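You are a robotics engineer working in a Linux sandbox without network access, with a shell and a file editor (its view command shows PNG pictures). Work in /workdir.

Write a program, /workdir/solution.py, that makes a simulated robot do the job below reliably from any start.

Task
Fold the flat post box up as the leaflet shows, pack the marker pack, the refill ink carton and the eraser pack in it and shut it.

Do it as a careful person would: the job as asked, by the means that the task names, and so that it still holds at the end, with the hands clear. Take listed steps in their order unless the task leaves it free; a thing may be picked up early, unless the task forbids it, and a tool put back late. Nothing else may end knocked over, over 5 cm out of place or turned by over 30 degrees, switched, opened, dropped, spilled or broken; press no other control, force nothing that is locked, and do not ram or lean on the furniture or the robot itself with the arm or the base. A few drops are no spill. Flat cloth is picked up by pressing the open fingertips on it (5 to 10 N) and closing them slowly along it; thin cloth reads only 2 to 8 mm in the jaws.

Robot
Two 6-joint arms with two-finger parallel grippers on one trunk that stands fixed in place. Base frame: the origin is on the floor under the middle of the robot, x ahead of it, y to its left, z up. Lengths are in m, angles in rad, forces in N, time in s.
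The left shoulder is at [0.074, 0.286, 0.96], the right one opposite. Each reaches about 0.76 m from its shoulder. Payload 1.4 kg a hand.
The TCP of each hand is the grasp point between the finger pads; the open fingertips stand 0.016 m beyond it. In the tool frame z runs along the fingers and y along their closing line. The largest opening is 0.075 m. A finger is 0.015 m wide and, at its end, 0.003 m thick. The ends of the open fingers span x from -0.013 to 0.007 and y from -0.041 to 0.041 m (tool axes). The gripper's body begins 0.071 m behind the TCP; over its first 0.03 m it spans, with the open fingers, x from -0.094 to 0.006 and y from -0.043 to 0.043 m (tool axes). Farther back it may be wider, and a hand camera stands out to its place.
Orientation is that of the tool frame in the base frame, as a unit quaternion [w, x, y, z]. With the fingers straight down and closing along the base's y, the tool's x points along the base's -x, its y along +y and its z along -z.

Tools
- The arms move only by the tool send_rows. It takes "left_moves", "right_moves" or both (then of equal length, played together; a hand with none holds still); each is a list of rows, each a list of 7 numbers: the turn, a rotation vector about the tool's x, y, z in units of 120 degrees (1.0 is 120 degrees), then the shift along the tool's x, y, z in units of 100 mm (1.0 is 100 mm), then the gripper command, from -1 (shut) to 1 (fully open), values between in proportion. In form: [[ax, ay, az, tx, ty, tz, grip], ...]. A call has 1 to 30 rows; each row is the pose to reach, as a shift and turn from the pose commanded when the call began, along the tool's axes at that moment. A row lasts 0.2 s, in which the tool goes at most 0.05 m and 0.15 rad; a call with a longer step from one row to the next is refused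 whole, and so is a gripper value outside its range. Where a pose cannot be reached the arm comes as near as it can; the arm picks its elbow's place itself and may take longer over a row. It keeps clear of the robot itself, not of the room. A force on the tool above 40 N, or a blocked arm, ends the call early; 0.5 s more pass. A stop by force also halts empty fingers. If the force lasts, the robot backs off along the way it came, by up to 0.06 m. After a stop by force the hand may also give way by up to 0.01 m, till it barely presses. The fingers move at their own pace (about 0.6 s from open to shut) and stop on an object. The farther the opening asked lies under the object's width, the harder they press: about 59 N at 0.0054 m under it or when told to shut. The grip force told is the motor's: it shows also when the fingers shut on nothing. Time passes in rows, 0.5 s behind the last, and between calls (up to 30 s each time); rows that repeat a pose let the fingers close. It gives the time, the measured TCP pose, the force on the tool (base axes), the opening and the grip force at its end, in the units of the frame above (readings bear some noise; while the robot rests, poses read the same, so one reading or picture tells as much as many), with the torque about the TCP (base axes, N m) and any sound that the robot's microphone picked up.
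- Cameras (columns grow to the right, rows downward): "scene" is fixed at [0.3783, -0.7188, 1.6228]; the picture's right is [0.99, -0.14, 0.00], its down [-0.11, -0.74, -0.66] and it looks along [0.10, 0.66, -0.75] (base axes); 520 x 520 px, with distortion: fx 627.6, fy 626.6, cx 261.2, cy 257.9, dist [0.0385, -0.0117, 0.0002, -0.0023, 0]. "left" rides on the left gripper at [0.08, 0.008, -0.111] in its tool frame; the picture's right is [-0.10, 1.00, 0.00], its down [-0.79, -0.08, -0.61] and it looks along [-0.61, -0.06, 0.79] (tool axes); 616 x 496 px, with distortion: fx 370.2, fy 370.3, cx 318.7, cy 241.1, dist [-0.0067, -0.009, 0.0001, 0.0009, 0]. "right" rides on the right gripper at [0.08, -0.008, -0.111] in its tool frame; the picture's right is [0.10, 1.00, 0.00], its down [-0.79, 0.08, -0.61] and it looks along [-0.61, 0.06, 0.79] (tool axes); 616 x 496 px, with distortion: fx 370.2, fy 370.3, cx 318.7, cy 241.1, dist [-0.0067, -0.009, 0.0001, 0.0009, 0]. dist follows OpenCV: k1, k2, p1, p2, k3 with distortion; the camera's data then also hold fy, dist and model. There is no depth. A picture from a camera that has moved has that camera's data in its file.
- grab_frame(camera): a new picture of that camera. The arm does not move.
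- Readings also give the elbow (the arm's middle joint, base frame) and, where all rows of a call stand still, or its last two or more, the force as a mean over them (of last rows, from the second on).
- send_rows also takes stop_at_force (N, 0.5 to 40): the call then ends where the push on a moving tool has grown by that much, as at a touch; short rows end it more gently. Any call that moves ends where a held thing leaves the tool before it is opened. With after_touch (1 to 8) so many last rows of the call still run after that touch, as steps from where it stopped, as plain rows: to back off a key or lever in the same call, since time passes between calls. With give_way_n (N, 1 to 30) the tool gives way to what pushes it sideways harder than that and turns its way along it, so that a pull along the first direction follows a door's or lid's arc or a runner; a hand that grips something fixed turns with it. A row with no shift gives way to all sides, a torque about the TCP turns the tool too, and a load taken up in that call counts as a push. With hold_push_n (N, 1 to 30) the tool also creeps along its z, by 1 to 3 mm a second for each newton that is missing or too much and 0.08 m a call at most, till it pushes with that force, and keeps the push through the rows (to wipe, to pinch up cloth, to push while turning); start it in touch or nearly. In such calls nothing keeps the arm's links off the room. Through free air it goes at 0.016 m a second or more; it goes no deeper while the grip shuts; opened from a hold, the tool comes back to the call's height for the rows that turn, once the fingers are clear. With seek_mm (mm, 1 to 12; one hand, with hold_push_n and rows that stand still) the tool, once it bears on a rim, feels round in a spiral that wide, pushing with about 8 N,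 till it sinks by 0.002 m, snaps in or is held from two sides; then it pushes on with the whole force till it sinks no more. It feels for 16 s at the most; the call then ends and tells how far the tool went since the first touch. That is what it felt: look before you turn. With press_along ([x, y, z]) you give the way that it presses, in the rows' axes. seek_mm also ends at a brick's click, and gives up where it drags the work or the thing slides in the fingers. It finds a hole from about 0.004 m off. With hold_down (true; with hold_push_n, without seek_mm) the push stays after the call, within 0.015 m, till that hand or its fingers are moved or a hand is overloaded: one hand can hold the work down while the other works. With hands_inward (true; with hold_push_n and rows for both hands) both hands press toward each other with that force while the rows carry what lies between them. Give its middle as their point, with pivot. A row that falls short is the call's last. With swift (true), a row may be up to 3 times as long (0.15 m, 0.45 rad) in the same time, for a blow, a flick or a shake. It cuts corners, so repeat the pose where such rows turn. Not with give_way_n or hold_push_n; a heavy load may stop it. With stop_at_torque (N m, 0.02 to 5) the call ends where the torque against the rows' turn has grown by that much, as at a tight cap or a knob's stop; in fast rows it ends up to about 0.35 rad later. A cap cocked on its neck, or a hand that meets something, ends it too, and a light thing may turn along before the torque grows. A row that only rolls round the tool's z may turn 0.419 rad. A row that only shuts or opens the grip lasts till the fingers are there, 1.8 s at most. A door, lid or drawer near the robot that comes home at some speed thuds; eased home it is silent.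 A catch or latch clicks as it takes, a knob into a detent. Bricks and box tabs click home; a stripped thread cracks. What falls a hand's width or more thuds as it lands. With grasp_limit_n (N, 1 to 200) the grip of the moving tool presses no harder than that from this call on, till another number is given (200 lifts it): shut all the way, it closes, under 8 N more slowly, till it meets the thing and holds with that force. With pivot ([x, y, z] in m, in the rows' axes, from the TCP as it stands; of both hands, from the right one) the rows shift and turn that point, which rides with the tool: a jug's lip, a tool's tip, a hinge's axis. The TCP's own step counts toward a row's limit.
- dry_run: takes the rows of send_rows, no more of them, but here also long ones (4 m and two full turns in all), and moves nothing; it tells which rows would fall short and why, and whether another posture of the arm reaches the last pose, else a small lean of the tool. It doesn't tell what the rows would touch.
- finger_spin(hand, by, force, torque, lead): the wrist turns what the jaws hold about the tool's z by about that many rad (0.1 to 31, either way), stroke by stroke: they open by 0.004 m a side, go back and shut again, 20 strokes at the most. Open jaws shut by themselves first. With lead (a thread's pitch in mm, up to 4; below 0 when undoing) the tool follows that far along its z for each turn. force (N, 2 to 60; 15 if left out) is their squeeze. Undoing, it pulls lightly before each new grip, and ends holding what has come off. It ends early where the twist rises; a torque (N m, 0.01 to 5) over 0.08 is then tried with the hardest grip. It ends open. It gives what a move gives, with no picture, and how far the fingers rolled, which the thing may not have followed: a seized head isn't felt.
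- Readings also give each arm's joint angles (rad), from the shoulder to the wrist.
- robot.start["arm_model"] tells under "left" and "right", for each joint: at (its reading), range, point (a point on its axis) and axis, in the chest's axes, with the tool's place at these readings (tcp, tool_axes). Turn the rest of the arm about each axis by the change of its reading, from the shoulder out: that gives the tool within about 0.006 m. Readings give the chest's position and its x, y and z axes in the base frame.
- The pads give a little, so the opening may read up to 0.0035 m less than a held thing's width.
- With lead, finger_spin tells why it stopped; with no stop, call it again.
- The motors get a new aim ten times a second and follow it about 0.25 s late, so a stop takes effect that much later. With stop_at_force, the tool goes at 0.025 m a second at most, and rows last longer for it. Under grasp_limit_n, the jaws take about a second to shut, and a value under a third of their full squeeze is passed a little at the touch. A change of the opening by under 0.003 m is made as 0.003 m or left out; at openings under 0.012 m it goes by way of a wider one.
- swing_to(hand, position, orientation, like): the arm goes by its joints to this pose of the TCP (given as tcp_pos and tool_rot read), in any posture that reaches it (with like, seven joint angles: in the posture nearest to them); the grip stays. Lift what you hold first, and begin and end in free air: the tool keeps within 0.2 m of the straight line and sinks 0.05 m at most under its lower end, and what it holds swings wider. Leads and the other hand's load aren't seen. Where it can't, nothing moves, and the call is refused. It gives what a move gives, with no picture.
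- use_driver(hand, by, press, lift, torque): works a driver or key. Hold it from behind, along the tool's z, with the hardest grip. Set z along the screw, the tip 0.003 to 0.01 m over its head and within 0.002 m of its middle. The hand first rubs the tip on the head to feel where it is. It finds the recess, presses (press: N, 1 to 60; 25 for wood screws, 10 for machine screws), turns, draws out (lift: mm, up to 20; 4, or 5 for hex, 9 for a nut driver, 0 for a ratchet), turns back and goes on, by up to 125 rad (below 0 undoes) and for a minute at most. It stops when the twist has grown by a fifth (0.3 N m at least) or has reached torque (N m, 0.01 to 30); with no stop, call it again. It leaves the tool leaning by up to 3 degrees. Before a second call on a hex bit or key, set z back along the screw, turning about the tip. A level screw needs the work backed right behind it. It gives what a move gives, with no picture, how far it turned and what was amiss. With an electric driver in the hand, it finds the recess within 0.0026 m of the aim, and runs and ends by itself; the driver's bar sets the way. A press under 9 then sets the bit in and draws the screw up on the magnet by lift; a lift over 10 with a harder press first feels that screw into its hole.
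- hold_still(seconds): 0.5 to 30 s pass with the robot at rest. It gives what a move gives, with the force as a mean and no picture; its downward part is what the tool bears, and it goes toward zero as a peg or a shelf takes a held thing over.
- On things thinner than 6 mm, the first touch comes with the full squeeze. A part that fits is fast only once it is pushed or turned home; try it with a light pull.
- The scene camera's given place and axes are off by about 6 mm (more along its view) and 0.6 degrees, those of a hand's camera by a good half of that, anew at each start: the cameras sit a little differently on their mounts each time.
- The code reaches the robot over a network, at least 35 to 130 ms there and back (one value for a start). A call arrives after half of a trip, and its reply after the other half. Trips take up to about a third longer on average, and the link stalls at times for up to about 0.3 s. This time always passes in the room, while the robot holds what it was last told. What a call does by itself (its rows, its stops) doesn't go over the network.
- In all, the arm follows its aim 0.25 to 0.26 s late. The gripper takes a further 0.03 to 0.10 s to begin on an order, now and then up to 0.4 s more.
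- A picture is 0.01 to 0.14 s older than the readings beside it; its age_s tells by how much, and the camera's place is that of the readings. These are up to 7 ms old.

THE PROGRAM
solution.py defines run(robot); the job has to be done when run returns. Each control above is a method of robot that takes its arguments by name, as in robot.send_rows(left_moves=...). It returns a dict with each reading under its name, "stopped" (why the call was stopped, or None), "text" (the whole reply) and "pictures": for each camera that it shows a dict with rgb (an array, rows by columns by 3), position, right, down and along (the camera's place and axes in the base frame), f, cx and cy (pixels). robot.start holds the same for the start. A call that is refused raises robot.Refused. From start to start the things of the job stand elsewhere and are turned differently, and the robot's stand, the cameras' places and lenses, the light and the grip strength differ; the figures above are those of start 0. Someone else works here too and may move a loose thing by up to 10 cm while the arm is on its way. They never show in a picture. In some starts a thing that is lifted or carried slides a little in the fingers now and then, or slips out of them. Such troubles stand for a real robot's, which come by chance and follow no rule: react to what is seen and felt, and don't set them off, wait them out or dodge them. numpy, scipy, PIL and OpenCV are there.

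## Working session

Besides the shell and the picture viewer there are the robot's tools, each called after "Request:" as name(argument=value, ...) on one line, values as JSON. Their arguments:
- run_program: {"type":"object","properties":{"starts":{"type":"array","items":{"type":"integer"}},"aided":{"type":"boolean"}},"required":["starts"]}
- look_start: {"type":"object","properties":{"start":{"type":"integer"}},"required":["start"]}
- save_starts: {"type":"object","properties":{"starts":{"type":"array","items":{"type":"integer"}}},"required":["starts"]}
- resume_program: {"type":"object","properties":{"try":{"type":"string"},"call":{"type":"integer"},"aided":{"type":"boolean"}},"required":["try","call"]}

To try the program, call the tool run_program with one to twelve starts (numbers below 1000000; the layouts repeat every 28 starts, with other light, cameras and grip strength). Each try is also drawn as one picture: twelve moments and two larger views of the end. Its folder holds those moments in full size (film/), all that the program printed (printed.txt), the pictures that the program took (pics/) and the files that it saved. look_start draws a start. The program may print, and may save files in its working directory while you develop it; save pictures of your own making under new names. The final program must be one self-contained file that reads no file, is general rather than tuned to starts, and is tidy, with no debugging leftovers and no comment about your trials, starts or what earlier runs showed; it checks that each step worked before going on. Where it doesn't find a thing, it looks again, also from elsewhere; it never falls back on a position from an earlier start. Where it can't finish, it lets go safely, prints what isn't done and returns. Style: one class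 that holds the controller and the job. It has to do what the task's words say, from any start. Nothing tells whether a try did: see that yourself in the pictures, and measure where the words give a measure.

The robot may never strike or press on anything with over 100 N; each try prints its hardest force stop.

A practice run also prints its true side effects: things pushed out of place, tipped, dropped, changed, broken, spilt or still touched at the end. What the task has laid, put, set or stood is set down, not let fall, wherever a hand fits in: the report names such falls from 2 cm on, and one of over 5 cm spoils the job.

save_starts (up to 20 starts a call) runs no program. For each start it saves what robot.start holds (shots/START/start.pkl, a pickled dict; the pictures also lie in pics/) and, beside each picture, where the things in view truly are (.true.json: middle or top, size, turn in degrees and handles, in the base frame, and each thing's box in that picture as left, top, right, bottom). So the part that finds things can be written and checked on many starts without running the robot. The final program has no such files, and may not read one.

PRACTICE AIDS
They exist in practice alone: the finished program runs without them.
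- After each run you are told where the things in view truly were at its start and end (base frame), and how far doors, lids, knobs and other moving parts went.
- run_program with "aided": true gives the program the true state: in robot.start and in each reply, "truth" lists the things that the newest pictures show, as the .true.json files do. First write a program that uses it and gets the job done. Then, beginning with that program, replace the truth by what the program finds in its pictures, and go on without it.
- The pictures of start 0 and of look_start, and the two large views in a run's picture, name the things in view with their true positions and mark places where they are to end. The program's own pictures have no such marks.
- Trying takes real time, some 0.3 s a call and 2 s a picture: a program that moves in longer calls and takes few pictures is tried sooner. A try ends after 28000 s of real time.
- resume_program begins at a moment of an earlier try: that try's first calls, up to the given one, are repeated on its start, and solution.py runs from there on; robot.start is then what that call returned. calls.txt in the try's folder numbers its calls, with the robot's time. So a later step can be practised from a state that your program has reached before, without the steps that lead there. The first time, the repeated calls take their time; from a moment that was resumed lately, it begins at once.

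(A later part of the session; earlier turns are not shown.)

```bash
cd /workdir && cat src/b_control.py src/c_zplan.py
```

```text
# Parts of the estimated state. Each arm has six joint offsets, a shift of its base (2), a shift
# of its tool (3) and the sag of its wrist; the scene camera has a shift and a turn.
PLACE, FOLDS = slice(0, 3), slice(3, 17)
ERRORS = {"scene": slice(17, 23), "left": slice(23, 35), "right": slice(35, 47)}
# Places to which the box may be moved, as steps in x, y and heading from where it lies.
STEP, MOST_STEPS = np.array([25, 25, 12]), np.array([12, 16, 16])
ARMS_APART = np.array([-3, 8])  # least gap between the arms as they are and as they are commanded
# How far a detour takes the first joint, the middle ones and the last toward their parked angles.
DETOURS = [(0, 0, 0), (0, 1, 0), (0.4, 0, 0), (0.3, 0.5, 0), (0.5, 0.5, 1), (1, 0, 0)]
VERTICAL = np.array([0, 0, 1, 0, 0, 0])
MATCH = 0.4  # the box counts as seen if this share of its edges is found
ARM_DOUBT = [0.7, 1, 1, 3, 3, 3, 7, 5, 1.5, 1.5, 1.5, 1]


class BoxPacker:
    """The controller and the job."""

    def __init__(self, robot):
        self.robot, self.reading = robot, robot.start
        self.state = np.zeros(47)
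        self.state[[ERRORS[hand].stop - 1 for hand in SIDE]] = 1.8
        self.doubt = np.diag(np.r_[[8, 8, 2], [0.3] * 14, [7] * 3, [0.7] * 3, ARM_DOUBT * 2] ** 2)
        self.sent, self.joints, self.effort, self.lag, self.extra, self.settled = ({} for _ in range(6))
        for hand in SIDE:
            self.effort[hand] = np.r_[OPEN, np.zeros(6)]
            self.rebase(hand)
            self.settled[hand] = 4
        self.mount = {h: inv(self.sent[h]) @ told_pose(robot.start["pictures"][h]) for h in SIDE}
        self.mount_error = {hand: np.zeros(3) for hand in SIDE}
        self.mount_shifts = {hand: [] for hand in SIDE}
        self.ground = np.full((*MAP_SIZE, 3), 500.0)
        self.tray, self.goods, self.packed, self.missed = None, {}, set(), set()
        self.picture, self.guesses = None, ()
        self.helper, self.hold, self.load, self.clicks = None, None, (), 0

    # ------------------------------------------------------------ what is known

    @property
    def box(self):
        return on_table(*self.state[PLACE])

    def angle(self, hinge):
        return self.state[FOLDS][HINGES.index(hinge)]

    def panel(self, name):
        return panel_poses(self.state[FOLDS])[NAMES.index(name)]

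    def forget(self, index, value, spread):
        self.doubt[index], self.doubt[:, index] = 0, 0
        self.state[index], self.doubt[index, index] = value, spread ** 2

    def expect(self, hinge, angle=None, spread=15.0):
        """Notes what an action should have done to a hinge."""
        self.forget(FOLDS.start + HINGES.index(hinge), self.angle(hinge) if angle is None else angle,
                    spread)

    def expect_folds(self, spread, **angles):
        """An angle may come with a spread of its own."""
        for hinge, angle in angles.items():
            self.expect(hinge, *np.r_[angle, spread][:2])

    def expect_place(self, spread=8.0, place=None):
        """Notes that the box may have moved."""
        for i, value in enumerate(self.state[PLACE].copy() if place is None else place):
            self.forget(i, value, spread if i < 2 else spread / 2.5)

    def read_joints(self, hand):
        return np.delete(self.reading[hand + "_joint angles"], 2)

    def opening(self, hand):
        return self.reading[hand + "_gripper_width"] * 1000

    def joint_error(self, hand, q, errors):
        T, J = forward(hand, q)
        weight = np.r_[-UP, np.cross(T[:3, :3] @ [-30, 0, -110], -UP)] @ J / 400
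        return np.radians(errors[:6] + errors[11] * weight * [0, 0, 0, 1, 1, 0])

    def true_pose(self, hand, q, errors=None):
        """Where the tool really is when the motors read q."""
        errors = self.state[ERRORS[hand]] if errors is None else errors
        T = forward(hand, q + self.joint_error(hand, q, errors))[0]
        return pose(p=(*errors[6:8], 0)) @ T @ pose(p=errors[8:11])

    def motor_angles(self, hand, T):
        errors = self.state[ERRORS[hand]]
        q = solve(hand, pose(p=(*-errors[6:8], 0)) @ T @ pose(p=-errors[8:11]))[0]
        return q - self.joint_error(hand, q, errors)

    def tool(self, hand):
        """Measured pose of the tool in the box frame."""
        return inv(self.box) @ self.true_pose(hand, self.read_joints(hand))

    # ------------------------------------------------------------ moving

    def rebase(self, hand):
        """The robot has taken the pose at which it stopped for its command."""
        self.joints[hand], self.lag[hand], self.extra[hand] = self.read_joints(hand), np.zeros(6), np.zeros(6)
        self.sent[hand], self.settled[hand] = forward(hand, self.joints[hand])[0], 0
        self.effort[hand] = np.r_[self.effort[hand][0], np.zeros(6)]

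    def settle(self, hand):
        """Learns from where a free arm has come to rest what its command and its friction are."""
        q, lead = self.read_joints(hand), self.lag[hand] * DEAD_BAND - DROOP
        self.settled[hand] = 1 if np.abs(q - self.joints[hand]).max() > 0.05 else self.settled[hand] + 1
        self.sent[hand] = blend(self.sent[hand], forward(hand, q + lead)[0], 1 / min(self.settled[hand], 4))
        self.lag[hand] = np.clip((solve(hand, self.sent[hand])[0] + DROOP - q) / DEAD_BAND, -1, 1)
        self.joints[hand], self.extra[hand] = q, np.zeros(6)

    def send(self, steps):
        """One call of rows, from lists of (commanded pose, joint angles, effort)."""
        rows = {}
        for hand, todo in steps.items():
            changes = [(inv(self.sent[hand]) @ T, effort[0]) for T, _, effort in todo]
            rows[hand + "_moves"] = [np.r_[turn_of(T) / 120, T[:3, 3] / 100, np.clip(2 * opening / OPEN - 1, -1, 1)].tolist()
                                     for T, opening in changes]
        try:
            self.reading = self.robot.send_rows(**rows)
        except self.robot.Refused as refusal:
            self.log("REFUSED", str(refusal)[:150])
            for hand in steps:
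                self.joints[hand] = self.read_joints(hand)
            return False
        self.clicks += str(self.reading.get("heard")).count("click")
        short = re.search(r"out of reach\D*(\d+)", self.reading["text"])
        for hand, todo in steps.items():
            if self.reading["stopped"] and not short:
                self.rebase(hand)
            elif not short or int(short[1]) > 1:
                self.sent[hand], self.joints[hand], self.effort[hand] = todo[int(short[1]) - 2 if short else -1]
        return not (short or self.reading["stopped"])

    def limit_grip(self, hand, force=200):
        row = [0] * 6 + [min(2 * self.effort[hand][0] / OPEN - 1, 1)]
        self.reading = self.robot.send_rows(**{hand + "_moves": [row]}, grasp_limit_n=force)

    def play(self, tracks):
        """Sends lists of (joint angles, effort), leading the soft joints by what friction and the
        wanted force take. Returns whether the robot got through them."""
        steps, origins = {hand: [] for hand in tracks}, []
        for i in range(min(map(len, tracks.values()))):
            goals, parts = {}, 1
            for hand, track in tracks.items():
                q, effort = track[i]
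                self.lag[hand] = np.clip(self.lag[hand] + (q - self.joints[hand]) / 0.004, -1, 1)
                lead = self.lag[hand] * DEAD_BAND - DROOP + effort[1:] @ forward(hand, q)[1] / STIFFNESS
                lead += self.extra[hand] * min(np.linalg.norm(effort[1:4]) / 3.5, 1)
                self.joints[hand], self.effort[hand] = q, effort
                before = steps[hand][-1][0] if steps[hand] else self.sent[hand]
                goals[hand] = before, forward(hand, np.clip(q + lead, LOWEST, HIGHEST))[0]
                change = inv(before) @ goals[hand][1]
                parts = max(parts, np.linalg.norm(change[:3, 3]) / 48, np.linalg.norm(turn_of(change)) / 8.3)
            origins += [i] * int(np.ceil(parts))
            for hand, (before, goal) in goals.items():
                steps[hand] += [(blend(before, goal, f), self.joints[hand], self.effort[hand])
                                for f in np.linspace(0, 1, int(np.ceil(parts)) + 1)[1:]]
        for i in range(0, len(origins), 30):
            if not self.send({hand: todo[i:i + 30] for hand, todo in steps.items()}):
                # A panel that gives way between the fingers ends the call too; that is no reason to stop.
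                row = re.search(r"row (\d+).*left the tool", self.reading["text"])
                return bool(row) and self.play({hand: track[origins[i + int(row[1]) - 1]:] for hand, track in tracks.items()})
        return True

    def move(self, paths, step=12.0, frame=None):
        """Takes hands through waypoints in straight lines; the frame is the box's unless given."""
        frame = self.box if frame is None else frame
        now = {hand: (self.true_pose(hand, self.joints[hand]), self.effort[hand]) for hand in paths}
        tracks = {hand: [] for hand in paths}
        for i in range(max(map(len, paths.values()))):
            goals, parts = {}, 1
            for hand, path in paths.items():
                T, effort = path[min(i, len(path) - 1)]
                goals[hand] = frame @ T, np.r_[effort[0], (effort[1:].reshape(2, 3) @ frame[:3, :3].T).ravel()]
                change, more = inv(now[hand][0]) @ goals[hand][0], goals[hand][1] - now[hand][1]
                parts = max(parts, np.linalg.norm(change[:3, 3]) / step, np.linalg.norm(more[1:4]) * 3 / step,
                            np.linalg.norm(turn_of(change)) / min(6, step / 2), abs(more[0]) / 20)
            for hand, (T, effort) in goals.items():
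                start, before = now[hand]
                tracks[hand] += [(self.motor_angles(hand, blend(start, T, f)), before + (effort - before) * f)
                                 for f in np.linspace(0, 1, int(np.ceil(parts)) + 1)[1:]]
            now = goals
        return self.play(tracks)

    def insist(self, hand, times=1, most=75.0, axes=1):
        """Leads an arm that pushes and is held back by as much more as it lacks on these axes, up to a limit."""
        q = self.joints[hand]
        J = forward(hand, q)[1]
        for _ in range(times):
            lack = axes * (J @ (q - self.read_joints(hand)))
            if np.linalg.norm(lack[:3]) < 3:
                break
            extra = self.extra[hand] + np.linalg.solve(J, lack)
            self.extra[hand] = extra * min(1, most / np.linalg.norm(J[:3] @ extra))
            if not self.play({hand: [(q, self.effort[hand])]}):
                return False
        return True

    def room(self, points):
        """Distances from the table's front edge, from anything on it or the robot's stand, and from tall things."""
        cell = np.clip((points[..., :2] - MAP_CORNER) / CELL + 0.5, 0, np.array(MAP_SIZE) - 1).astype(int)
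        return np.moveaxis(self.ground[cell[..., 0], cell[..., 1]], -1, 0)

    def clearance(self, balls):
        """Distance from the table and what stands about."""
        radius, height = balls[..., 3], balls[..., 2] - TABLE
        _, low, tall = self.room(balls)
        table = height + np.where(np.arange(radius.shape[-1]) < 2 * len(FINGER_BALLS), 100, 10)
        return (np.min([table, tall + height / 5, np.hypot(low, np.maximum(height - 25, 0))], 0) - radius).min(-1)

    def box_balls(self, box):
        rows = EDGES[::4]
        poses = box @ panel_poses(self.state[FOLDS])[rows[:, 0].astype(int)]
        return np.einsum("nij,nj->ni", poses, np.c_[rows[:, 1:3], np.ones((len(rows), 2))])

    def raised(self, hand, T, height):
        """The pose at that height, pointing outward as far as the wrist needs it."""
        axis = np.cross(unit(np.r_[from_base(hand, T[:, 3]), 0]), UP)
        poses = np.array([pose(rot(axis, tilt) @ T[:3, :3], (*T[:2, 3], height)) for tilt in range(0, 70, 10)])
        return poses[np.argmax(np.minimum(solve(hand, poses)[1], min(0.15, solve(hand, T)[1])))]

    def route(self, hand, goal, opening):
        """Poses that lead to the goal, and by how much they come nearer to things than they should."""
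        start, other = self.true_pose(hand, self.joints[hand]), OTHER[hand]
        shift = np.r_[self.state[ERRORS[hand]][6:8], 0, 0]
        other_arm = np.vstack([arm_balls(other, self.true_pose(other, self.joints[other]), self.effort[other][0])[1],
                               arm_balls(other, self.sent[other], self.effort[other][0])[1] + shift + (0, 0, 0, 8)])
        box, best = self.box_balls(self.box), (None, np.inf)
        for detour, height in product(DETOURS, (0, 90, 140, 200, 270)):
            ends = [start, goal]
            if height:
                ends = [self.raised(hand, T, max(T[2, 3], TABLE + height)) for T in ends]
            stops = [solve(hand, T)[0] for T in ends]
            if any(detour):
                stops[1:1] = [q + (PARKED - q) * np.repeat(detour, (1, 4, 1)) for q in stops]
            poses = [blend(start, ends[0], f) for f in np.linspace(0, 1, int(ends[0][2, 3] - start[2, 3] + 69) // 35)]
            for a, b in zip(stops, stops[1:]):
                poses += [forward(hand, q)[0] for q in np.linspace(a, b, int(np.abs(b - a).max() / 0.1) + 2)[1:]]
            poses += [blend(ends[1], goal, f) for f in np.linspace(0, 1, int(ends[1][2, 3] - goal[2, 3]) // 35 + 2)[1:]]
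            margin, balls = arm_balls(hand, np.array(poses), opening)
            room = np.array([self.clearance(balls), off_body(balls - shift), gap(balls, other_arm) - 10, gap(balls, box),
                             margin * 300 + 15])
            lack = (np.minimum(room[:, [0, -1]].min(1), 15)[:, None] - room).max()
            if lack < best[1]:
                best = poses, lack
            if lack < 1:
                break
        return best

    def travel(self, hand, waypoint, frame=None):
        """Goes to a waypoint through free air. Returns whether the hand got there."""
        goal, opening = (self.box if frame is None else frame) @ waypoint[0], waypoint[1][0]
        before = self.effort[hand][0]
        poses, lack = self.route(hand, goal, max(opening, before))
        if lack > 5 and not self.hold and frame is not None and self.route(OTHER[hand], forward(OTHER[hand], PARKED)[0], OPEN)[1] < 5:
            self.park(OTHER[hand])
            poses, lack = self.route(hand, goal, max(opening, before))
        if lack > 15:
            self.log("NO WAY", hand, round(lack))
            return False
        poses[-1:] = [blend(poses[-2], goal, f) for f in (0.55, 0.85, 1)]
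        arrived = self.play({hand: [(self.motor_angles(hand, T), np.r_[opening if i else before, np.zeros(6)])
                                    for i, T in enumerate(poses[1:])]})
        self.settle(hand)
        return arrived

    def park(self, hand):
        if np.abs(self.joints[hand] - PARKED).max() > 0.15:
            self.travel(hand, (forward(hand, PARKED)[0], [OPEN]), np.eye(4))

    def set_jaws(self, hand, *openings):
        self.play({hand: [(self.joints[hand], np.r_[opening, self.effort[hand][1:]]) for opening in np.repeat(openings, 2)]})

    # ------------------------------------------------------------ choosing how and where

    def ease(self, hand, poses, forces, opening):
        """Room to the joints' limits and to things for tool poses, and the balls of the arm as it
        is and as it is commanded."""
        errors = self.state[ERRORS[hand]]
        poses, offsets = pose(p=(*-errors[6:8], 0)) @ poses, np.radians(errors[:6])
        margin, balls = arm_balls(hand, poses, opening, offsets)
        led_margin, led_balls = arm_balls(hand, led(hand, poses, forces, offsets), opening) if np.any(forces) else (margin, balls)
        room = np.minimum(300 * np.minimum(margin, led_margin) - 10, np.minimum(off_body(balls), off_body(led_balls)))
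        balls = balls + (*errors[6:8], 0, 0)
        tips = balls[..., [0, len(FINGER_BALLS)], :]
        ground = np.where(tips[..., 2] < TABLE + 20, self.room(tips)[0], np.inf).min(-1)
        room = np.min([room, ground, self.clearance(balls), thrust(hand, poses[..., 3], forces)], 0)
        return room, np.array([balls, led_balls])

    def leeway(self, way, boxes):
        """How much room an arm has for its strokes, for each pose of the box."""
        room = 720 - np.linalg.norm(from_base(way.hand, boxes @ way.keys[0][0, :, 3]), axis=1)
        if way.holds:
            points = np.einsum("nij,kj->nki", boxes, [(*point, 1) for point in {hold.point for hold in way.holds}])
            room = np.minimum(room, np.minimum(firmness(OTHER[way.hand], points), self.room(points)[0] - 10).max(1))
        for T, force, opening in zip(*way.keys):
            open_ = room > 0
            room[open_] = np.minimum(room[open_], self.ease(way.hand, boxes[open_] @ T, boxes[open_, :3, :3] @ force, opening)[0])
        return room

    def best_way(self, ways, place, spare=8):
        """The cheapest of the ways that can be done at that place, and a hold for the other hand.
        A hand that holds the blank already keeps its hold."""
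        box, rated = on_table(*place), []
        for way in ways:
            if not self.hold or (way.hand != self.helper and self.hold.point in [hold.point for hold in way.holds]):
                ease, balls, push = self.rate(way, box)
                if ease > spare:
                    rated.append((way.cost - min(ease, 50) / 50, len(rated), way, balls.reshape(2, -1, 4), COUNTER * push))
        standing = self.box_balls(box)
        standing = standing[standing[:, 2] > TABLE + 10]
        for _, _, way, balls, push in sorted(rated):
            if not way.holds:
                return way, None
            holds = [self.hold] if self.hold else way.holds
            poses = box @ np.array([[pose(hold.R, hold.point + z * UP - TIP * hold.R[:, 2]) for z in (0, 70)] for hold in holds])
            ease, helper = self.ease(OTHER[way.hand], poses, np.array([(-UP * hold.force - push, 0 * UP) for hold in holds]), 0)
            leeway = np.min([ease.min(1), self.room(poses[:, 0, :3, 3])[0] - 10, firmness(OTHER[way.hand], poses[:, 0, :3, 3]),
                             gap(helper[0, :, 0], standing) + [0.3 * spare + 2 * hold.point[2] for hold in holds]], 0)
            fit = leeway > spare
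            apart = (gap(helper[:, fit, 0], balls[:, None]).T - ARMS_APART).min(1)
            leeway[fit] = np.minimum(leeway[fit], apart)
            i = np.argmax(np.minimum(leeway, 45) - 40 * poses[:, 0, 2, 2] * (leeway > spare))
            if leeway[i] > spare and (not way.sequels or self.sequel(way, box)[1] > spare):
                return way, holds[i]
        return None, None

    def footing(self, boxes):
        """How far the box stays from the things on the table, and its base from the table's edge."""
        points = self.box_balls(np.eye(4))[::2]
        edge, low, _ = self.room(np.einsum("nij,kj->nki", boxes, points))
        return np.minimum(low.min(1), edge[:, (np.abs(points[:, :2]) < [64, 94]).all(1)].min(1) + 10)

    def approach(self, hand, strokes, height=HOVER, blind=False, guesses=()):
        """Hovers over the start of the strokes and looks. Returns whether the hand got there and
        the box is where it was."""
        hover, place = shifted(next(iter(strokes.values()))[0], UP * height), self.state[PLACE].copy()
        if not (self.travel(hand, hover) and (self.look(hand, *guesses) or blind)) or np.abs(self.state[PLACE] - place).max() > 30:
            return False
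        arrived = self.move({hand: [hover]}, step=6)
        self.settle(hand)
        return arrived

    def carry(self, way, places):
        """Slides the box through these places."""
        hand, strokes = way.hand, way.strokes
        self.park(OTHER[hand])
        if not self.approach(hand, strokes):
            return self.refind()
        T, effort = strokes["hold"][-1]
        T = pose(p=3 * UP * (effort[3] == 0)) @ T
        self.move({hand: strokes["hold"] + [(T, effort)] + [(inv(self.box) @ on_table(*place) @ T, effort) for place in places[1:]]}, 18)
        self.expect_place(6 - effort[3], places[-1])
        self.move({hand: strokes["release"]}, 18)
        if not self.look(hand):
            self.refind()

    def prepare(self, ways, later=()):
        """Moves the box if it must, sets the helping hand on it and hovers with the working one."""
        sure, spare = False, 8
        for _ in range(9):
            way, hold = self.best_way(ways, self.state[PLACE], spare)
            if self.hold and not way:
                self.hands_off()
                continue
            if not way:
                spare = self.relocate(ways, later)
                continue
            self.log("way", way.name, way.hand, next(iter(way.strokes.values()))[0][0][:3, 2], *([np.array(hold.point[:2]), hold.R[:, 2]] if hold and not self.hold else []))
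            if not self.hold:
                self.park(way.hand if hold else OTHER[way.hand])
            if hold and not self.hold and self.approach(OTHER[way.hand], holding(*hold), 65, sure):
                self.helper, self.hold = OTHER[way.hand], hold
                self.move({self.helper: holding(*hold)["hold"]}, PACE["hold"])
                self.expect_place()
            if hold is self.hold and self.approach(way.hand, way.strokes, blind=sure):
                return way
            self.refind()
            sure, spare = True, spare + 8 * sure
        raise RuntimeError("could not bring the box within reach")

    def work(self, hand, path, step=12.0):
        """Moves one hand while the other, if it holds the blank, leans against its push."""
        paths = {hand: path}
        if self.hold:
            T = inv(self.box) @ self.true_pose(self.helper, self.joints[self.helper])
            paths[self.helper] = [(T, aim(T[:3, :3], UP, self.hold.shut, -UP * self.hold.force - push[1:4] * [COUNTER, COUNTER, 0])[1])
                                  for _, push in path]
        return self.move(paths, step)

    def let_go(self):
        """Takes the helping hand off the blank."""
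        if self.hold:
            path = holding(*self.hold)["release"]
            self.move({self.helper: path}, 14, self.true_pose(self.helper, self.joints[self.helper]) @ inv(path[0][0]))
            self.helper = self.hold = None
            self.expect_place()

    def perform(self, hand, strokes):
        """Runs the strokes from the hover and leaves the hand in free air. Returns whether all went well."""
        through, gain = self.move({hand: [shifted(next(iter(strokes.values()))[0], 6 * UP)]}), 1.0
        for key, path in strokes.items():
            if key in ("push", "rock", "prise"):
                path = [self.bearing_down(hand, waypoint, gain) for waypoint in path]
            through = through and (self.bend(hand, path, last=4) if key == "bend" else self.work(hand, path, PACE.get(key, 12)))
            # The jaws' motor bears half of a push on one finger, and tells it without the friction of the arm.
            felt = 2 * self.reading[hand + "_grip_force"]
            checks = {"grip": self.opening(hand) > 0.8, "push": felt > 1.2, "rock": felt > 1.2,
                      "prise": "bend" not in strokes or self.fingertips(hand)[2] < 70}
            through = through and checks.get(key, True)
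            self.tell(key, hand, cam=hand)
            if not through:
                self.retreat(hand)
                break
            if key == "push":
                gain = np.clip(PRISE / felt, 0.78, 1.15)
        self.settle(hand)
        return through

    def fingertips(self, hand):
        return apply(self.tool(hand), TIP * UP)

    def retreat(self, hand, rise=60):
        """Stops pushing, lets go and rises from wherever the hand is."""
        here = self.tool(hand), self.effort[hand]
        self.work(hand, [shifted(here, UP * height, max(self.opening(hand), 30)) for height in (1, 2, 4, rise)])

    def relocate(self, ways, later, away=False):
        """Moves the box to a place where one of the ways can be done, and the later ones too if
        possible, or else to a place from which it gets there with another grip. Returns the room to ask for there."""
        steps = np.indices(2 * MOST_STEPS + 1).reshape(3, -1).T - MOST_STEPS
        places = self.state[PLACE] + steps * STEP
        boxes, handles = on_table(*places.T), self.handles()
        footing, grips = self.footing(boxes), np.zeros((len(steps), len(handles)), "i1")
        for i, handle in enumerate(handles):
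            free = (footing > min(footing[len(steps) // 2] - 3, 8)) & ((handle.name == "wall") | (steps[:, 2] == 0))
            grips[free, i] = np.clip(self.leeway(handle, boxes[free]), 0, 50)

        def room_from(start):
            """The room that each handle has on the straight way to each place."""
            cells = np.rint(np.linspace(start + 0 * steps, steps, 12)).astype(int) + MOST_STEPS
            return grips[np.ravel_multi_index(cells.T, 2 * MOST_STEPS + 1)].min(1)

        steps, places, boxes, footing = [values[(footing > 8) & grips.any(1)] for values in (steps, places, boxes, footing)]
        room = room_from(0)
        direct = room.max(1)
        leeways = [np.array([self.leeway(way, boxes) for way in options]) for options in [ways, *later]]
        for spare in (16, 8, 3, 0):
            cost = np.linalg.norm(steps, axis=1) / 16 - np.interp(footing, (8, 16, 40), (-1.5, 0.4, 1)) + (direct < 12)
            cost += 3 * away * (np.abs(steps).max(1) < 3)
            for i, (options, leeway) in enumerate(zip([ways, *later], leeways)):
                costs = np.array([[way.cost] for way in options]) + 2 - np.minimum(leeway, 50) / 25
                cost += np.where(leeway > spare, costs, 2.5 if i else np.inf).min(0) * 0.7 ** i
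            for n in range(min(150, np.isfinite(cost).sum())):
                best = cost.argmin()
                via = np.minimum(direct, room_from(steps[best]).max(1))
                stop = best if direct[best] >= 12 else np.minimum(via, footing).argmax()
                if via[stop] >= 12 and self.best_way(ways, places[best], spare)[0]:
                    handle = handles[np.argmax(np.where(room[stop] >= 12, room[stop] / 25 - [h.cost for h in handles], -9))]
                    self.log("carry to", places[stop].round(), handle.hand, spare, n, places[best].round() if stop != best else "")
                    if steps[stop].any():
                        self.carry(handle, np.linspace(self.state[PLACE], places[stop], 12))
                    return min(spare / 2, spare - 3)
                cost += 0.5 * (np.abs(steps - steps[best]).max(1) < 3)
                cost[best] = np.inf
        raise RuntimeError("found no place where the arms reach the " + ways[0].name)

    def rate(self, way, box):
        """The room that a way has, the balls of the arm along it, and its hardest level push."""
        keys, forces, opening = way.keys
        forces = forces @ box[:3, :3].T
        ease, balls = self.ease(way.hand, box @ keys, forces, opening)
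        return ease.min(), balls, forces[np.hypot(*forces.T[:2]).argmax()] * [1, 1, 0]

    def sequel(self, way, box):
        """The best of a way's sequels, and the room that it has."""
        T, effort = sum(way.strokes.values(), [])[-1]
        first = self.ease(way.hand, box @ T, box[:3, :3] @ effort[1:4], effort[0])[1]
        rooms = []
        for sequel in way.sequels:
            ease, balls, _ = self.rate(sequel, box)
            rooms.append(min(ease, 40, *gap(balls, first[:, None]).min(1) - ARMS_APART))
        best = np.argmax([room - sequel.cost * (room > 20) for room, sequel in zip(rooms, way.sequels)])
        return way.sequels[best], rooms[best]

    def handles(self):
        """The ways to take hold of the box to slide it; only a grip on a wall can turn it too."""
        sides = [s for which, s in SIDE.items() if self.angle(which + " side") > 70 and self.chain("lid").sum() < 75]
        grips = grip_holds([(0, 91.5 * s, 25) for s in sides], 0) + grip_holds([(-58, 0, 28)], 0, 90) * (self.clicks >= 2)
        holds = {"wall": grips, "base": press_holds([(30, 0)], 8)[::7] * (len(sides) < 2 and self.clicks < 2)}
        return [way_of(name, hand, holding(*hold), 3 * hold.R[2, 2] + 2 * (name == "base"))
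                for hand, name in product(SIDE, holds) for hold in holds[name]]

    def hands_off(self):
        """The hands leave in the reverse order of their coming, so that neither is in the other's way."""
        if self.hold:
            self.park(OTHER[self.helper])
            self.let_go()

    def bend(self, hand, path, most=75.0, axes=1, step=8, last=2):
        """Follows a path against a stiff crease. Returns whether there was no stop."""
        return all(self.work(hand, [point], step) and self.insist(hand, last if point is path[-1] else 2 * point[1][1:].any(), most, axes)
                   for point in path)

    def bearing_down(self, hand, waypoint, gain):
        """An arm that pushes away from its shoulder tends to rise, and one that pushes toward it to dig in."""
        T, effort = waypoint
        out = unit((T[:3, 3] - apply(inv(self.box), (60, 300 * SIDE[hand], 0)))[:2])
        push = gain * effort[1:3]
        return T, np.r_[effort[0], push, effort[3] - 0.48 * push @ out, gain * effort[4:]]
```

```bash
cd /workdir && cat src/c_vision.py src/e_pack.py
```

```text
    # ------------------------------------------------------------ seeing the box

    def grab(self, camera):
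        picture = dict(self.robot.grab_frame(camera=camera)["pictures"][camera], camera=camera)
        if camera in SIDE:
            picture["joints"] = solve(camera, told_pose(picture) @ inv(self.mount[camera]))[0]
            picture["opening"] = self.opening(camera)
            if picture["opening"] > 25 and len(self.mount_shifts[camera]) < 7 and not len(self.load):
                self.mount_shifts[camera].append(self.measure_mount(picture))
                self.mount_error[camera] = np.median(self.mount_shifts[camera], 0)
        return dict(picture, shown=self.unhidden(picture, self.camera_pose(picture)))

    def camera_pose(self, picture, errors=None):
        camera = picture["camera"]
        errors = self.state[ERRORS[camera]] if errors is None else errors
        if camera not in SIDE:
            return told_pose(picture) @ pose(rot(errors[3:]), errors[:3])
        return (self.true_pose(camera, picture["joints"], errors) @ pose(p=self.mount_error[camera])
                @ self.mount[camera])

    def measure_mount(self, picture):
        """How far a hand's camera sits off its told place, from the outline of the fingers."""
        points, along = [], []
        for s in (-1, 1):
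            for a, b, count in zip(FINGER, FINGER[1:], (10, 5, 2, 10, 8)):
                points += list((np.linspace(a, b, count + 2)[1:-1] + V * picture["opening"] / 2) * [1, s, 1])
                along += [unit(b - a) * [s, 1, s]] * count
        points, mount, shift = np.array(points), self.mount[picture["camera"]], np.zeros(3)
        red = cv2.GaussianBlur(picture["rgb"][..., 0].astype("f4"), (0, 0), 0.7)
        for reach in (24, 16, 10, 6, 4, 3, 2):
            pixels, normals = edge_normals(picture, mount, points - shift, np.array(along))
            offsets = np.arange(-reach - 1, reach + 1.01, 0.25)
            profile = sample(red, pixels[:, None] + offsets[:, None] * normals[:, None])
            found = pixels + normals * offsets[4:-4][(profile[:, 8:] - profile[:, :-8]).argmax(1), None]
            shift = least_squares(lambda d: dot(project(picture, mount, points - d) - found, normals),
                                  shift, loss="soft_l1", f_scale=reach / 6).x
        return shift

    def unhidden(self, picture, camera):
        """Mask of the pixels that the arms don't cover."""
        mask = np.ones(picture["rgb"].shape[:2], "u1")
        for hand in SIDE:
            if hand == picture["camera"]:
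                mount = pose(p=self.mount_error[hand]) @ self.mount[hand]
                finger = np.vstack([(-60, 0, -60), FINGER, (TOE, 25, -56), (-40, 25, -60)]) + V * picture["opening"] / 2
                body = [(-1, -62, -61), (-1, 62, -61), (-1, 62, -120), (-1, -62, -120)]
                for outline in (finger, finger * [1, -1, 1], body, *self.load):
                    cv2.fillPoly(mask, [project(picture, mount, outline).astype("i4")], 0)
                continue
            balls = arm_balls(hand, self.box @ self.tool(hand), self.opening(hand))[1]
            balls = np.vstack([balls, np.linspace(balls[-3], 2 * balls[-1] - balls[-3], 7)])  # down the upper arm
            for ball, pixel in zip(balls, project(picture, camera, balls[:, :3])):
                if np.abs(pixel).max() < 1500:
                    radius = 1.1 * ball[3] * picture["f"] / max(apply(inv(camera), ball[:3])[2], 20)
                    cv2.circle(mask, (int(pixel[0]), int(pixel[1])), int(radius), 0, -1)
        return cv2.erode(mask, np.ones((7, 7), "u1"))

    def features(self, picture, camera):
        """Per pixel: brightness, two tints, likeness to the card, and whether it is unhidden."""
        r, g, b = cv2.split(cv2.GaussianBlur(picture["rgb"].astype("f4"), (0, 0), 0.7))
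        mask = picture["shown"].astype("f4")
        layers = np.dstack([g, (g - r) / (g + r + 30), (b - g) / (b + g + 30), mask])
        poses = self.box @ panel_poses(self.state[FOLDS])[EDGES[:, 0].astype(int)]
        faces = np.einsum("nij,nj->ni", poses[:, :3], np.c_[EDGES[:, 1:3] - 20 * EDGES[:, 3:5], np.ones((len(EDGES), 2))])
        seen = sample(layers, project(picture, camera, faces)[None])[0]
        seen = seen[(seen[:, 3] > 0.99) & (seen[:, 0] > 25) & (seen[:, 0] < 245)]
        if len(seen) < 20:
            return None
        card = np.median(seen[seen[:, 1] >= np.percentile(seen[:, 1], 30)], 0)
        layers = (layers[..., :3] - card[:3]) / [card[0], 0.17, 0.33]
        like = np.exp(-0.5 * (layers[..., 1] / 0.2) ** 2 - 0.5 * (layers[..., 2] / 0.25) ** 2)
        like *= np.clip((layers[..., 0] + 0.7) / 0.2, 0, 1)
        return np.dstack([layers, like, mask]).astype("f4")

    def rough_fit(self, picture, camera, features):
        """Searches the place of the box, then hinge after hinge, as far as they are in doubt."""
        shrink = 2 if picture["camera"] in SIDE else 1
        small = cv2.resize(features, None, fx=1 / shrink, fy=1 / shrink, interpolation=cv2.INTER_AREA)
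        grid = np.dstack(np.meshgrid(np.arange(small.shape[1]), np.arange(small.shape[0])))
        votes = []
        for angle in np.arange(16) * np.pi / 8:
            normal = np.array([np.cos(angle), np.sin(angle)])
            strength = edge_strength(sample(small, grid - normal), sample(small, grid + normal))
            strength = np.minimum(strength / 0.25, 1) ** 2 * sample(small[..., 3], grid - 2 * normal)
            strength = np.mean([sample(strength.astype("f4"), grid + k * normal[::-1] * [1, -1])
                                for k in (-4, -2, 0, 2, 4)], 0)
            votes.append(cv2.blur(cv2.dilate(strength, np.ones((3, 3), "u1")), (3, 3)) - 0.25 * small[..., 4])
        votes = np.pad(votes, ((0, 0), (1, 1), (1, 1)))

        def score(points, along, outward):
            pixels = project(picture, camera, points)
            normals = (project(picture, camera, points + along) - pixels)[..., ::-1] * [1, -1]
            normals *= np.sign(dot(project(picture, camera, points + outward) - pixels, normals))[..., None]
            way = np.round(np.arctan2(normals[..., 1], normals[..., 0]) * 8 / np.pi).astype(int) % 16
            cell = np.clip((pixels + 0.5) // shrink + 1, 0, np.array(votes.shape[:0:-1]) - 1).astype(int)
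            return votes[way, cell[..., 1], cell[..., 0]].sum(-1)

        def known_cuts():
            *edges, panel = visible_cuts(on_table(*guess[PLACE]) @ panel_poses(guess[FOLDS]), camera[:3, 3])
            return [values[~CARRIED[panel][:, unsure].any(1)] for values in edges]

        guess, spread = self.state[:FOLDS.stop].copy(), np.sqrt(np.diag(self.doubt))
        unsure = spread[FOLDS] > 4
        if spread[:2].max() > 3:
            points, along, outward = known_cuts()
            steps = np.arange(-2.5 * spread[0], 2.5 * spread[0] + 1, max(2.5, spread[0] / 8))
            shifts = np.array([(x, y, 0) for x in steps for y in steps])
            best, start = -np.inf, guess[PLACE].copy()
            for turn in np.arange(-2.5 * spread[2], 2.5 * spread[2] + 0.5, max(1.3, spread[2] / 6)):
                T = about(self.box[:3, 3], UP, turn)
                total = 2 * score(apply(T, points[::2]) + shifts[:, None], along[::2] @ T[:3, :3].T, outward[::2] @ T[:3, :3].T)
                total -= dot(shifts, shifts) / spread[0] ** 2 + (turn / spread[2]) ** 2
                if total.max() > best:
                    best, guess[PLACE] = total.max(), start + shifts[total.argmax()] + UP * turn
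        for k in np.flatnonzero(unsure):
            i, unsure[k] = FOLDS.start + k, False
            angles = self.state[i] + np.arange(-3 * spread[i], 3 * spread[i] + 1, 1.5 if CARRIED[:, k].sum() > 3 else 2.5)
            totals = []
            for guess[i] in angles:
                totals.append(score(*known_cuts()) - 0.3 * ((guess[i] - self.state[i]) / spread[i]) ** 2)
            guess[i] = angles[np.argmax(totals)]
        return guess

    def fit(self, picture):
        """Updates the state from the cut edges in a picture. Returns how well each point on them matches."""
        start, errors = self.camera_pose(picture), ERRORS[picture["camera"]]
        features = self.features(picture, start)
        if features is None:
            return np.zeros(1)
        # The fit works on the box's state and a small motion of the camera.
        link = np.vstack([np.eye(FOLDS.stop, len(self.state)), np.zeros((6, len(self.state)))])
        for i, nudge in enumerate(np.eye(errors.stop - errors.start) * 0.1):
            change = inv(start) @ self.camera_pose(picture, self.state[errors] + nudge)
            link[-6:, errors.start + i] = np.r_[change[:3, 3], turn_of(change)] / 0.1
        noise = np.r_[[1e-4] * FOLDS.stop, np.array([0.5] * 3 + [0.02] * 3) * (1 if "joints" in picture else 0.02)]
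        prior = link @ self.doubt @ link.T + np.diag(noise)
        stiffness = np.linalg.inv(prior)
        delta = np.r_[self.rough_fit(picture, start, features) - self.state[:FOLDS.stop], np.zeros(6)]
        for width in (20, 12, 7, 4, 2.5, 1.5, 1, 1)[0 if np.trace(prior[-3:, -3:]) > 4 else 3:]:
            now, camera = self.state[:FOLDS.stop] + delta[:-6], start @ pose(rot(delta[-3:]), delta[-6:-3])
            poses = on_table(*now[PLACE]) @ panel_poses(now[FOLDS])
            edges = visible_cuts(poses, camera[:3, 3])
            shown = sample(features[..., 4], project(picture, camera, edges[0])[None])[0] > 0.99
            if shown.sum() < 30:
                return np.zeros(1)
            points, along, outward, panel = (values[shown] for values in edges)
            pixels, normals = edge_normals(picture, camera, points, along)
            normals *= np.sign(dot(project(picture, camera, points + outward) - pixels, normals))[:, None]
            offsets = np.arange(-2 * width - 5, 2 * width + 5.01, 0.5)
            profile = np.mean([sample(features, project(picture, camera, points + k * along)[:, None]
                                      + offsets[:, None] * normals[:, None]) for k in (-1.5, 0, 1.5)], 0)
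            strength = edge_strength(profile[:, 3:-7], profile[:, 7:-3])
            peaks = (strength[:, 1:-1] >= strength[:, :-2]) & (strength[:, 1:-1] > strength[:, 2:])
            peaks = peaks * np.minimum(strength[:, 1:-1] / 0.15, 1) ** 2 * profile[:, :-12, 3]
            slope = np.stack([dot(project(picture, camera, points + 0.1 * e) - pixels, normals) / 0.1
                              for e in np.eye(3)], 1)
            pivots = [(poses[0, :3, 3], UP)]
            pivots += [(apply(T, PANELS[h][1]), T[:3, :3] @ PANELS[h][2]) for h, T in zip(HINGES, poses[1:])]
            pivots += [(camera[:3, 3], -axis) for axis in camera[:3, :3].T]
            turns = np.radians([dot(slope, np.cross(axis, points - origin)) for origin, axis in pivots]).T
            J = np.c_[slope[:, :2], turns[:, 0], turns[:, 1:-3] * CARRIED[panel], -slope @ camera[:3, :3], turns[:, -3:]]
            variance = width ** 2 + 0.3 * dot(slope, slope)
            change = np.zeros_like(delta)
            for _ in range(4):
                weights = peaks * np.exp(-0.5 * (offsets[6:-6] - (J @ change)[:, None]) ** 2 / variance[:, None])
                misses = weights @ offsets[6:-6] / (weights.sum(1) + 1e-9)
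                match = weights.sum(1) / (weights.sum(1) + 0.15)
                share = np.bincount(panel, match, len(NAMES)) / (np.bincount(panel, None, len(NAMES)) + 2)
                pull = J.T * (match * (share[panel] > 0.3) / variance / 4)
                change = np.linalg.solve(pull @ J + stiffness, pull @ misses - stiffness @ delta)
            delta += change
        if match.mean() < MATCH:
            return np.zeros(1)
        gain = self.doubt @ link.T @ stiffness
        self.state += gain @ delta
        self.doubt -= gain @ (prior - np.linalg.inv(pull @ J + stiffness)) @ gain.T
        self.doubt = (self.doubt + self.doubt.T) / 2
        return match

    def look(self, camera, *guesses, earlier=()):
        """Fits the box to a new picture, from whichever guess at its hinges suits that and the earlier ones
        best, and searches farther round if none suits well. Returns the share of the edges found, or 0."""
        self.picture = self.grab(camera)
        pictures, before = [self.picture, *earlier], (self.state, self.doubt)

        def attempt(guess, order, moved=False):
            self.state, self.doubt = map(np.copy, before)
            self.expect_folds(13, **guess)
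            if moved:
                self.expect_place(42)
            matches = {i: self.fit(pictures[i]) for i in order}
            score = sum((match - MATCH).sum() for match in matches.values())
            score = (0.6 * score - 8 if moved else score) - 1.5 * (guess in guesses[1:])
            return score, matches[0].mean(), guess, self.state, self.doubt

        best = max(starmap(attempt, product(guesses or [{}], permutations(range(len(pictures))))), key=itemgetter(0))
        if best[1] < 0.6:
            best = max(best, attempt(best[2], [0], True), key=itemgetter(0))
        _, match, _, self.state, self.doubt = best
        self.match = match
        return match

    def top_view(self, pictures):
        """Colours of the map's cells, each from the scene picture in which the arms are farthest from
        it or else from a hand's, and whether they are seen at all."""
        views, rooms = [], []
        for picture in pictures:
            pixels = project(picture, self.camera_pose(picture), MAP)
            views.append(sample(cv2.GaussianBlur(picture["rgb"].astype("f4"), (0, 0), 1.0), pixels))
            room = sample(np.pad(distance_transform_edt(picture["shown"])[4:-4, 4:-4], 4).astype("f4"), pixels)
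            rooms.append(np.minimum(room, 9.5) if picture["camera"] in SIDE else room)
        return np.choose(np.argmax(rooms, 0)[..., None], views), np.max(rooms, 0) > 9

    def find_blank(self, view, seen):
        """The blank is warm in colour like the table, but less red."""
        r, g, b = cv2.split(view)
        warm, green = seen & (r > 1.08 * b + 4), (g - r) / (g + r + 10)
        wood = np.percentile(green[warm], 35)
        evidence = warm * np.clip((green - wood) / 0.06, 0, 1)
        self.expect_place(6, best_place(evidence, [panel[3] for panel in PANELS.values()], range(-180, 180, 4)))

    def map_table(self, view, shown, seen):
        """Finds the table's front edge and the tray; whatever else is not bare wood may be tall."""
        r, g, b = cv2.split(view)
        blank = stamp([panel[3] for panel in PANELS.values()], self.state[PLACE]) > 0
        warmth = (r - b) / (r + b + 10)
        warm = (warmth > np.median(warmth[blank & seen]) - 0.1) & (r > 0.3 * np.median(r[blank & seen]))
        edge = MAP[..., 0] - MAP[np.argmax((warm & seen).sum(1) > 0.6 * seen.sum(1) + 10), 0, 0]
        felt = ~warm & (edge > 0) & (g > 1.15 * r) & (g < np.median(g[blank & seen]))
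        evidence = shown * (felt + 2 * sum(painted(view, name) for name in GOODS) - 0.5 * warm)
        self.tray = best_place(evidence, [rectangle(*TRAY)], range(0, 180, 5))
        tray = distance_from(stamp([rectangle(*TRAY)], self.tray) > 0)
        other = binary_fill_holes(seen & ~warm & ~blank & (edge > 40) & (tray > 40))
        tall = distance_from(binary_opening(other, iterations=4))
        self.ground = np.dstack([edge, np.min([tray, tall, MAP[..., 0] - PLATFORM[:, 0].sum()], 0), tall])

    def survey(self):
        """Looks at the table with the arms in several postures, and finds the blank and the free room."""
        for swings in ((-0.85, 0.3), (-0.5, 0.5), (-1.1, 0.0)):
            views = []
            for swing in swings:
                for hand in SIDE:
                    self.travel(hand, (forward(hand, np.r_[swing, PARKED[1:]])[0], [OPEN]), np.eye(4))
                views.append(self.grab("scene"))
            self.find_blank(*self.top_view(views))
            seen = [self.look(camera) for camera in ERRORS]
            if np.count_nonzero(seen) > 1:
                return self.map_table(*self.top_view(views + [self.grab(hand) for hand in SIDE]), self.top_view(views)[1])
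        raise RuntimeError("could not find the flat box")

    def lying(self, places):
        """Frames under goods that lie at these places: on the tray, or else on the card or the table."""
        T = on_table(*np.transpose(places))
        on_tray = (np.abs(apply(inv(on_table(*self.tray)), T[..., :3, 3])) < np.array(TRAY) / 2 + 15).all(-1)
        T[..., 2, 3] += TRAY[2] if on_tray.mean() > 0.5 else CARD
        return T

    def spot(self, name, picture):
        """Fits one of the goods to the pixels that have its colour or are white. Returns whether it was seen."""
        camera, rgb = self.camera_pose(picture), cv2.GaussianBlur(picture["rgb"].astype("f4"), (0, 0), 0.7)
        shown = picture["shown"]
        paint = (painted(rgb, name) * shown).astype("f4")
        edge, _, tall = self.room(MAP)
        heat = cv2.GaussianBlur(sample(paint, project(picture, camera, MAP + 18 * UP)) * (edge > 0) * (tall > 0), (0, 0), 5)
        if heat.max() < 0.07:
            return False
        place = np.r_[MAP[np.unravel_index(heat.argmax(), MAP_SIZE)][:2], 0]
        around = rgb[cv2.dilate(paint, np.ones((41, 41))) > cv2.dilate(paint, np.ones((9, 9)))]
        pale = rgb[..., 2] > np.maximum(min(1.35 * np.median(around[:, 2]), 235), 0.87 * rgb[..., 1])
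        pale &= ~np.any([painted(rgb, other) for other in GOODS], 0)
        evidence = shown * cv2.morphologyEx(np.select([paint > 0, pale], [1, 0.4], -0.5), cv2.MORPH_CLOSE, np.ones((3, 3)))
        for reach, turn, count in ((GOODS[name][0] / 4, 90, 19), (12, 15, 7), (6, 7, 7), (3, 3, 7), (1.5, 1.5, 7)):
            steps = np.linspace(-reach, reach, 7)
            places = place + np.array(list(product(steps, steps, np.linspace(-turn, turn, count))))
            corners = np.einsum("nij,kj->nki", self.lying(places)[:, :3], np.c_[CORNERS * GOODS[name], np.ones(8)])
            total, _ = coverage(evidence, project(picture, camera, corners))
            place = places[total.argmax()]
        visible, area = coverage(shown, project(picture, camera, corners[[total.argmax()]]))
        if total.max() < 0.24 * max(visible[0], area[0] / 2):
            return False
        self.goods[name] = place
        return True

    def peer(self, hand, point):
        """Brings a hand's camera over a point on the table."""
        out = from_base(hand, point)
        T = pose(stance(bearing(out)), (*point[:2] - out + unit(out) * np.clip(np.hypot(*out) - 70, 240, 430), 0))
        self.park(OTHER[hand])
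        self.travel(hand, (self.raised(hand, T, TABLE + 190), [OPEN]), np.eye(4))

    def refind(self, *guesses):
        """Looks for the box with the arms out of the way, and then from above."""
        self.hands_off()
        for hand in SIDE:
            self.park(hand)
        self.expect_place()
        guesses = guesses or ({}, *self.guesses)
        seen = [self.picture] if self.look("scene", *guesses) else []
        for i, hand in enumerate(sorted(SIDE, key=lambda hand: -SIDE[hand] * self.box[1, 3])):
            self.peer(hand, self.box[:3, 3])
            if any(guesses):
                self.expect_place()
            if self.look(hand, *guesses, earlier=seen[i:] * any(guesses)):
                return
        if not seen:
            raise RuntimeError("lost sight of the box")

    def inspect(self, hand, panel, *guesses):
        """Looks at what a step has made of a panel's hinges; from elsewhere too if that stays in doubt."""
        hinges, self.guesses = CARRIED[NAMES.index(panel)], list(filter(None, guesses))
        self.expect_place()
        for camera in (hand, "scene"):
            if self.look(camera, *guesses) > 0.55 and hinges @ self.doubt[FOLDS, FOLDS] @ hinges < 36:
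                return
        self.refind(*guesses)

    def seek(self, name):
        """Looks for one of the goods over the tray, round the box and all over the table."""
        for point in (self.goods.get(name, self.tray), self.box[:3, 3], self.tray):
            for hand in sorted(SIDE, key=lambda hand: -SIDE[hand] * point[1]):
                self.peer(hand, point)
                if self.spot(name, self.grab(hand)) or self.spot(name, self.grab("scene")):
                    return
        raise RuntimeError("could not find the " + name)


    # ------------------------------------------------------------ packing

    def best_pick(self, name, hand, pitch):
        """The strokes that pick one of the goods up with the least lean, and the room that they have."""
        frame, now, rated = self.lying(self.goods[name]), self.box @ self.tool(hand), []
        for heading, lean in product((0, 180), (0, -8, 8, -16, 16)):
            strokes = picking(name, stance(heading, pitch, lean))
            poses = frame @ [strokes[key][0][0] for key in ("grip", "lift", "view")]
            room = 300 * solve(hand, poses, np.radians(self.state[ERRORS[hand]][:6]))[1].min() - 10
            rated.append((min(room, 20) - abs(lean) / 2 + 3 * poses[0, :3, 0] @ now[:3, 0], room, strokes))
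        return max(rated, key=itemgetter(0))[1:]

    def fetch(self, name):
        """Finds one of the goods and gets it within reach. Returns the room to pick it up, by hand and pitch."""
        for tries in range(4):
            self.seek(name)
            rooms = {(hand, pitch): self.best_pick(name, hand, pitch)[0] for hand, pitch in product(SIDE, (8, 22, 38))}
            point = self.lying(self.goods[name])[:3, 3]
            hand = "left" if point[1] > 0 else "right"
            out = from_base(hand, point)
            if max(rooms.values()) > 0 and (tries > 1 or np.hypot(*out) < (545 if name in self.missed else 615)):
                return rooms
            path, frame = drawing(name, np.hypot(*out)), pose(rot(UP, bearing(out)), point)
            self.log(self.n, "DRAW", hand, np.hypot(*out), max(rooms.values()))
            if 500 < np.hypot(*out) < 715 and self.travel(hand, path[0], frame):
                self.move({hand: path[1:]}, 8, frame)
                self.settle(hand)
        raise RuntimeError(f"the {name} lies out of reach")

    def pack_ways(self, name):
        rooms = self.fetch(name)
        return [way_of(name, hand, placing(name, stance(heading, pitch)), pitch / 50)
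                for (hand, pitch), heading in product(rooms, (90, -90)) if rooms[hand, pitch] >= min(12, max(rooms.values()))]

    def pick(self, name, hand, pitch):
        """Follows one of the goods till it lies right under the hand, and lifts it."""
        for _ in range(4):
            place = self.goods[name]
            room, strokes = self.best_pick(name, hand, pitch)
            if not (room > -8 and self.travel(hand, strokes["view"][0], self.lying(place)) and self.spot(name, self.grab(hand))):
                return False
            if np.hypot(*(self.goods[name] - place)[:2]) < 7:
                break
        strokes, frame = self.best_pick(name, hand, pitch)[1], self.lying(self.goods[name])
        reached = self.move({hand: strokes["reach"]}, 8, frame)
        self.limit_grip(hand, GRIP_FORCE)
        self.tell("reach %s" % apply(inv(frame) @ self.box, self.fingertips(hand)), cam=hand)
        self.load = apply(inv(strokes["grip"][0][0]), CORNERS * np.add(GOODS[name], 10) - 5 * UP)[np.array(FACES)]
        return reached and self.move({hand: strokes["grip"] + strokes["lift"]}, 12, frame) and self.holds(name, hand)

    def holds(self, name, hand):
        return GOODS[name][2] - 6 < self.opening(hand) < GOODS[name][1] + 4

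    def inside(self, name):
        """Whether one of the goods lies in the box and leaves room for the wings and the flap."""
        corners = apply(inv(self.box) @ self.lying(self.goods[name]), CORNERS * GOODS[name])
        return (np.abs(corners[:, :2] - (5, 0)) < (62, 87)).all()

    def pack(self, way):
        name, hand, strokes = way[:3]
        held = self.pick(name, hand, np.degrees(np.arccos(-strokes["lower"][0][0][2, 2])))
        if held:
            for height in (40, 60, 50):
                if self.approach(hand, strokes, height):
                    break
                self.look("scene")
            held = self.holds(name, hand) and self.move({hand: strokes["lower"]}, 7) and self.holds(name, hand)
            self.tell("lower", hand, cam=hand)
            self.move({hand: strokes["release"]}, 9)
        else:
            self.retreat(hand)
            self.missed.add(name)
        self.load = ()
        self.settle(hand)
        self.limit_grip(hand)
        if held:
            self.refind()
            self.packed = {good for good in self.packed | {name} if not self.spot(good, self.picture) or self.inside(good)}

    def pack_goods(self):
        for name in [*GOODS] * 3:
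            if name not in self.packed:
                self.hands_off()
                self.repeat([name], self.pack_ways, self.pack, lambda good, _: good in self.packed)

    # ------------------------------------------------------------ the job

    def stand_clear(self):
        for hand in SIDE:
            if hand != self.helper and self.fingertips(hand)[2] < 55:
                self.retreat(hand)
        self.hands_off()
        for hand in [*SIDE] * 2:
            self.park(hand)

    def run(self):
        steps = {"finding the flat box": self.survey, "folding the walls": self.fold_walls,
                 "folding the lid's flap and wings": self.fold_lid, "checking the back ears": self.check_ears,
                 "packing the goods": self.pack_goods, "shutting the box": self.shut}
        try:
            for what in list(steps):
                steps[what]()
                del steps[what]
            print("The box is folded, packed and shut.")
        except (RuntimeError, self.robot.Refused) as trouble:
            print(f"Stopped: {trouble}. Not done: {', '.join(steps)}.")
        finally:
            self.stand_clear()


def run(robot):
    BoxPacker(robot).run()
```

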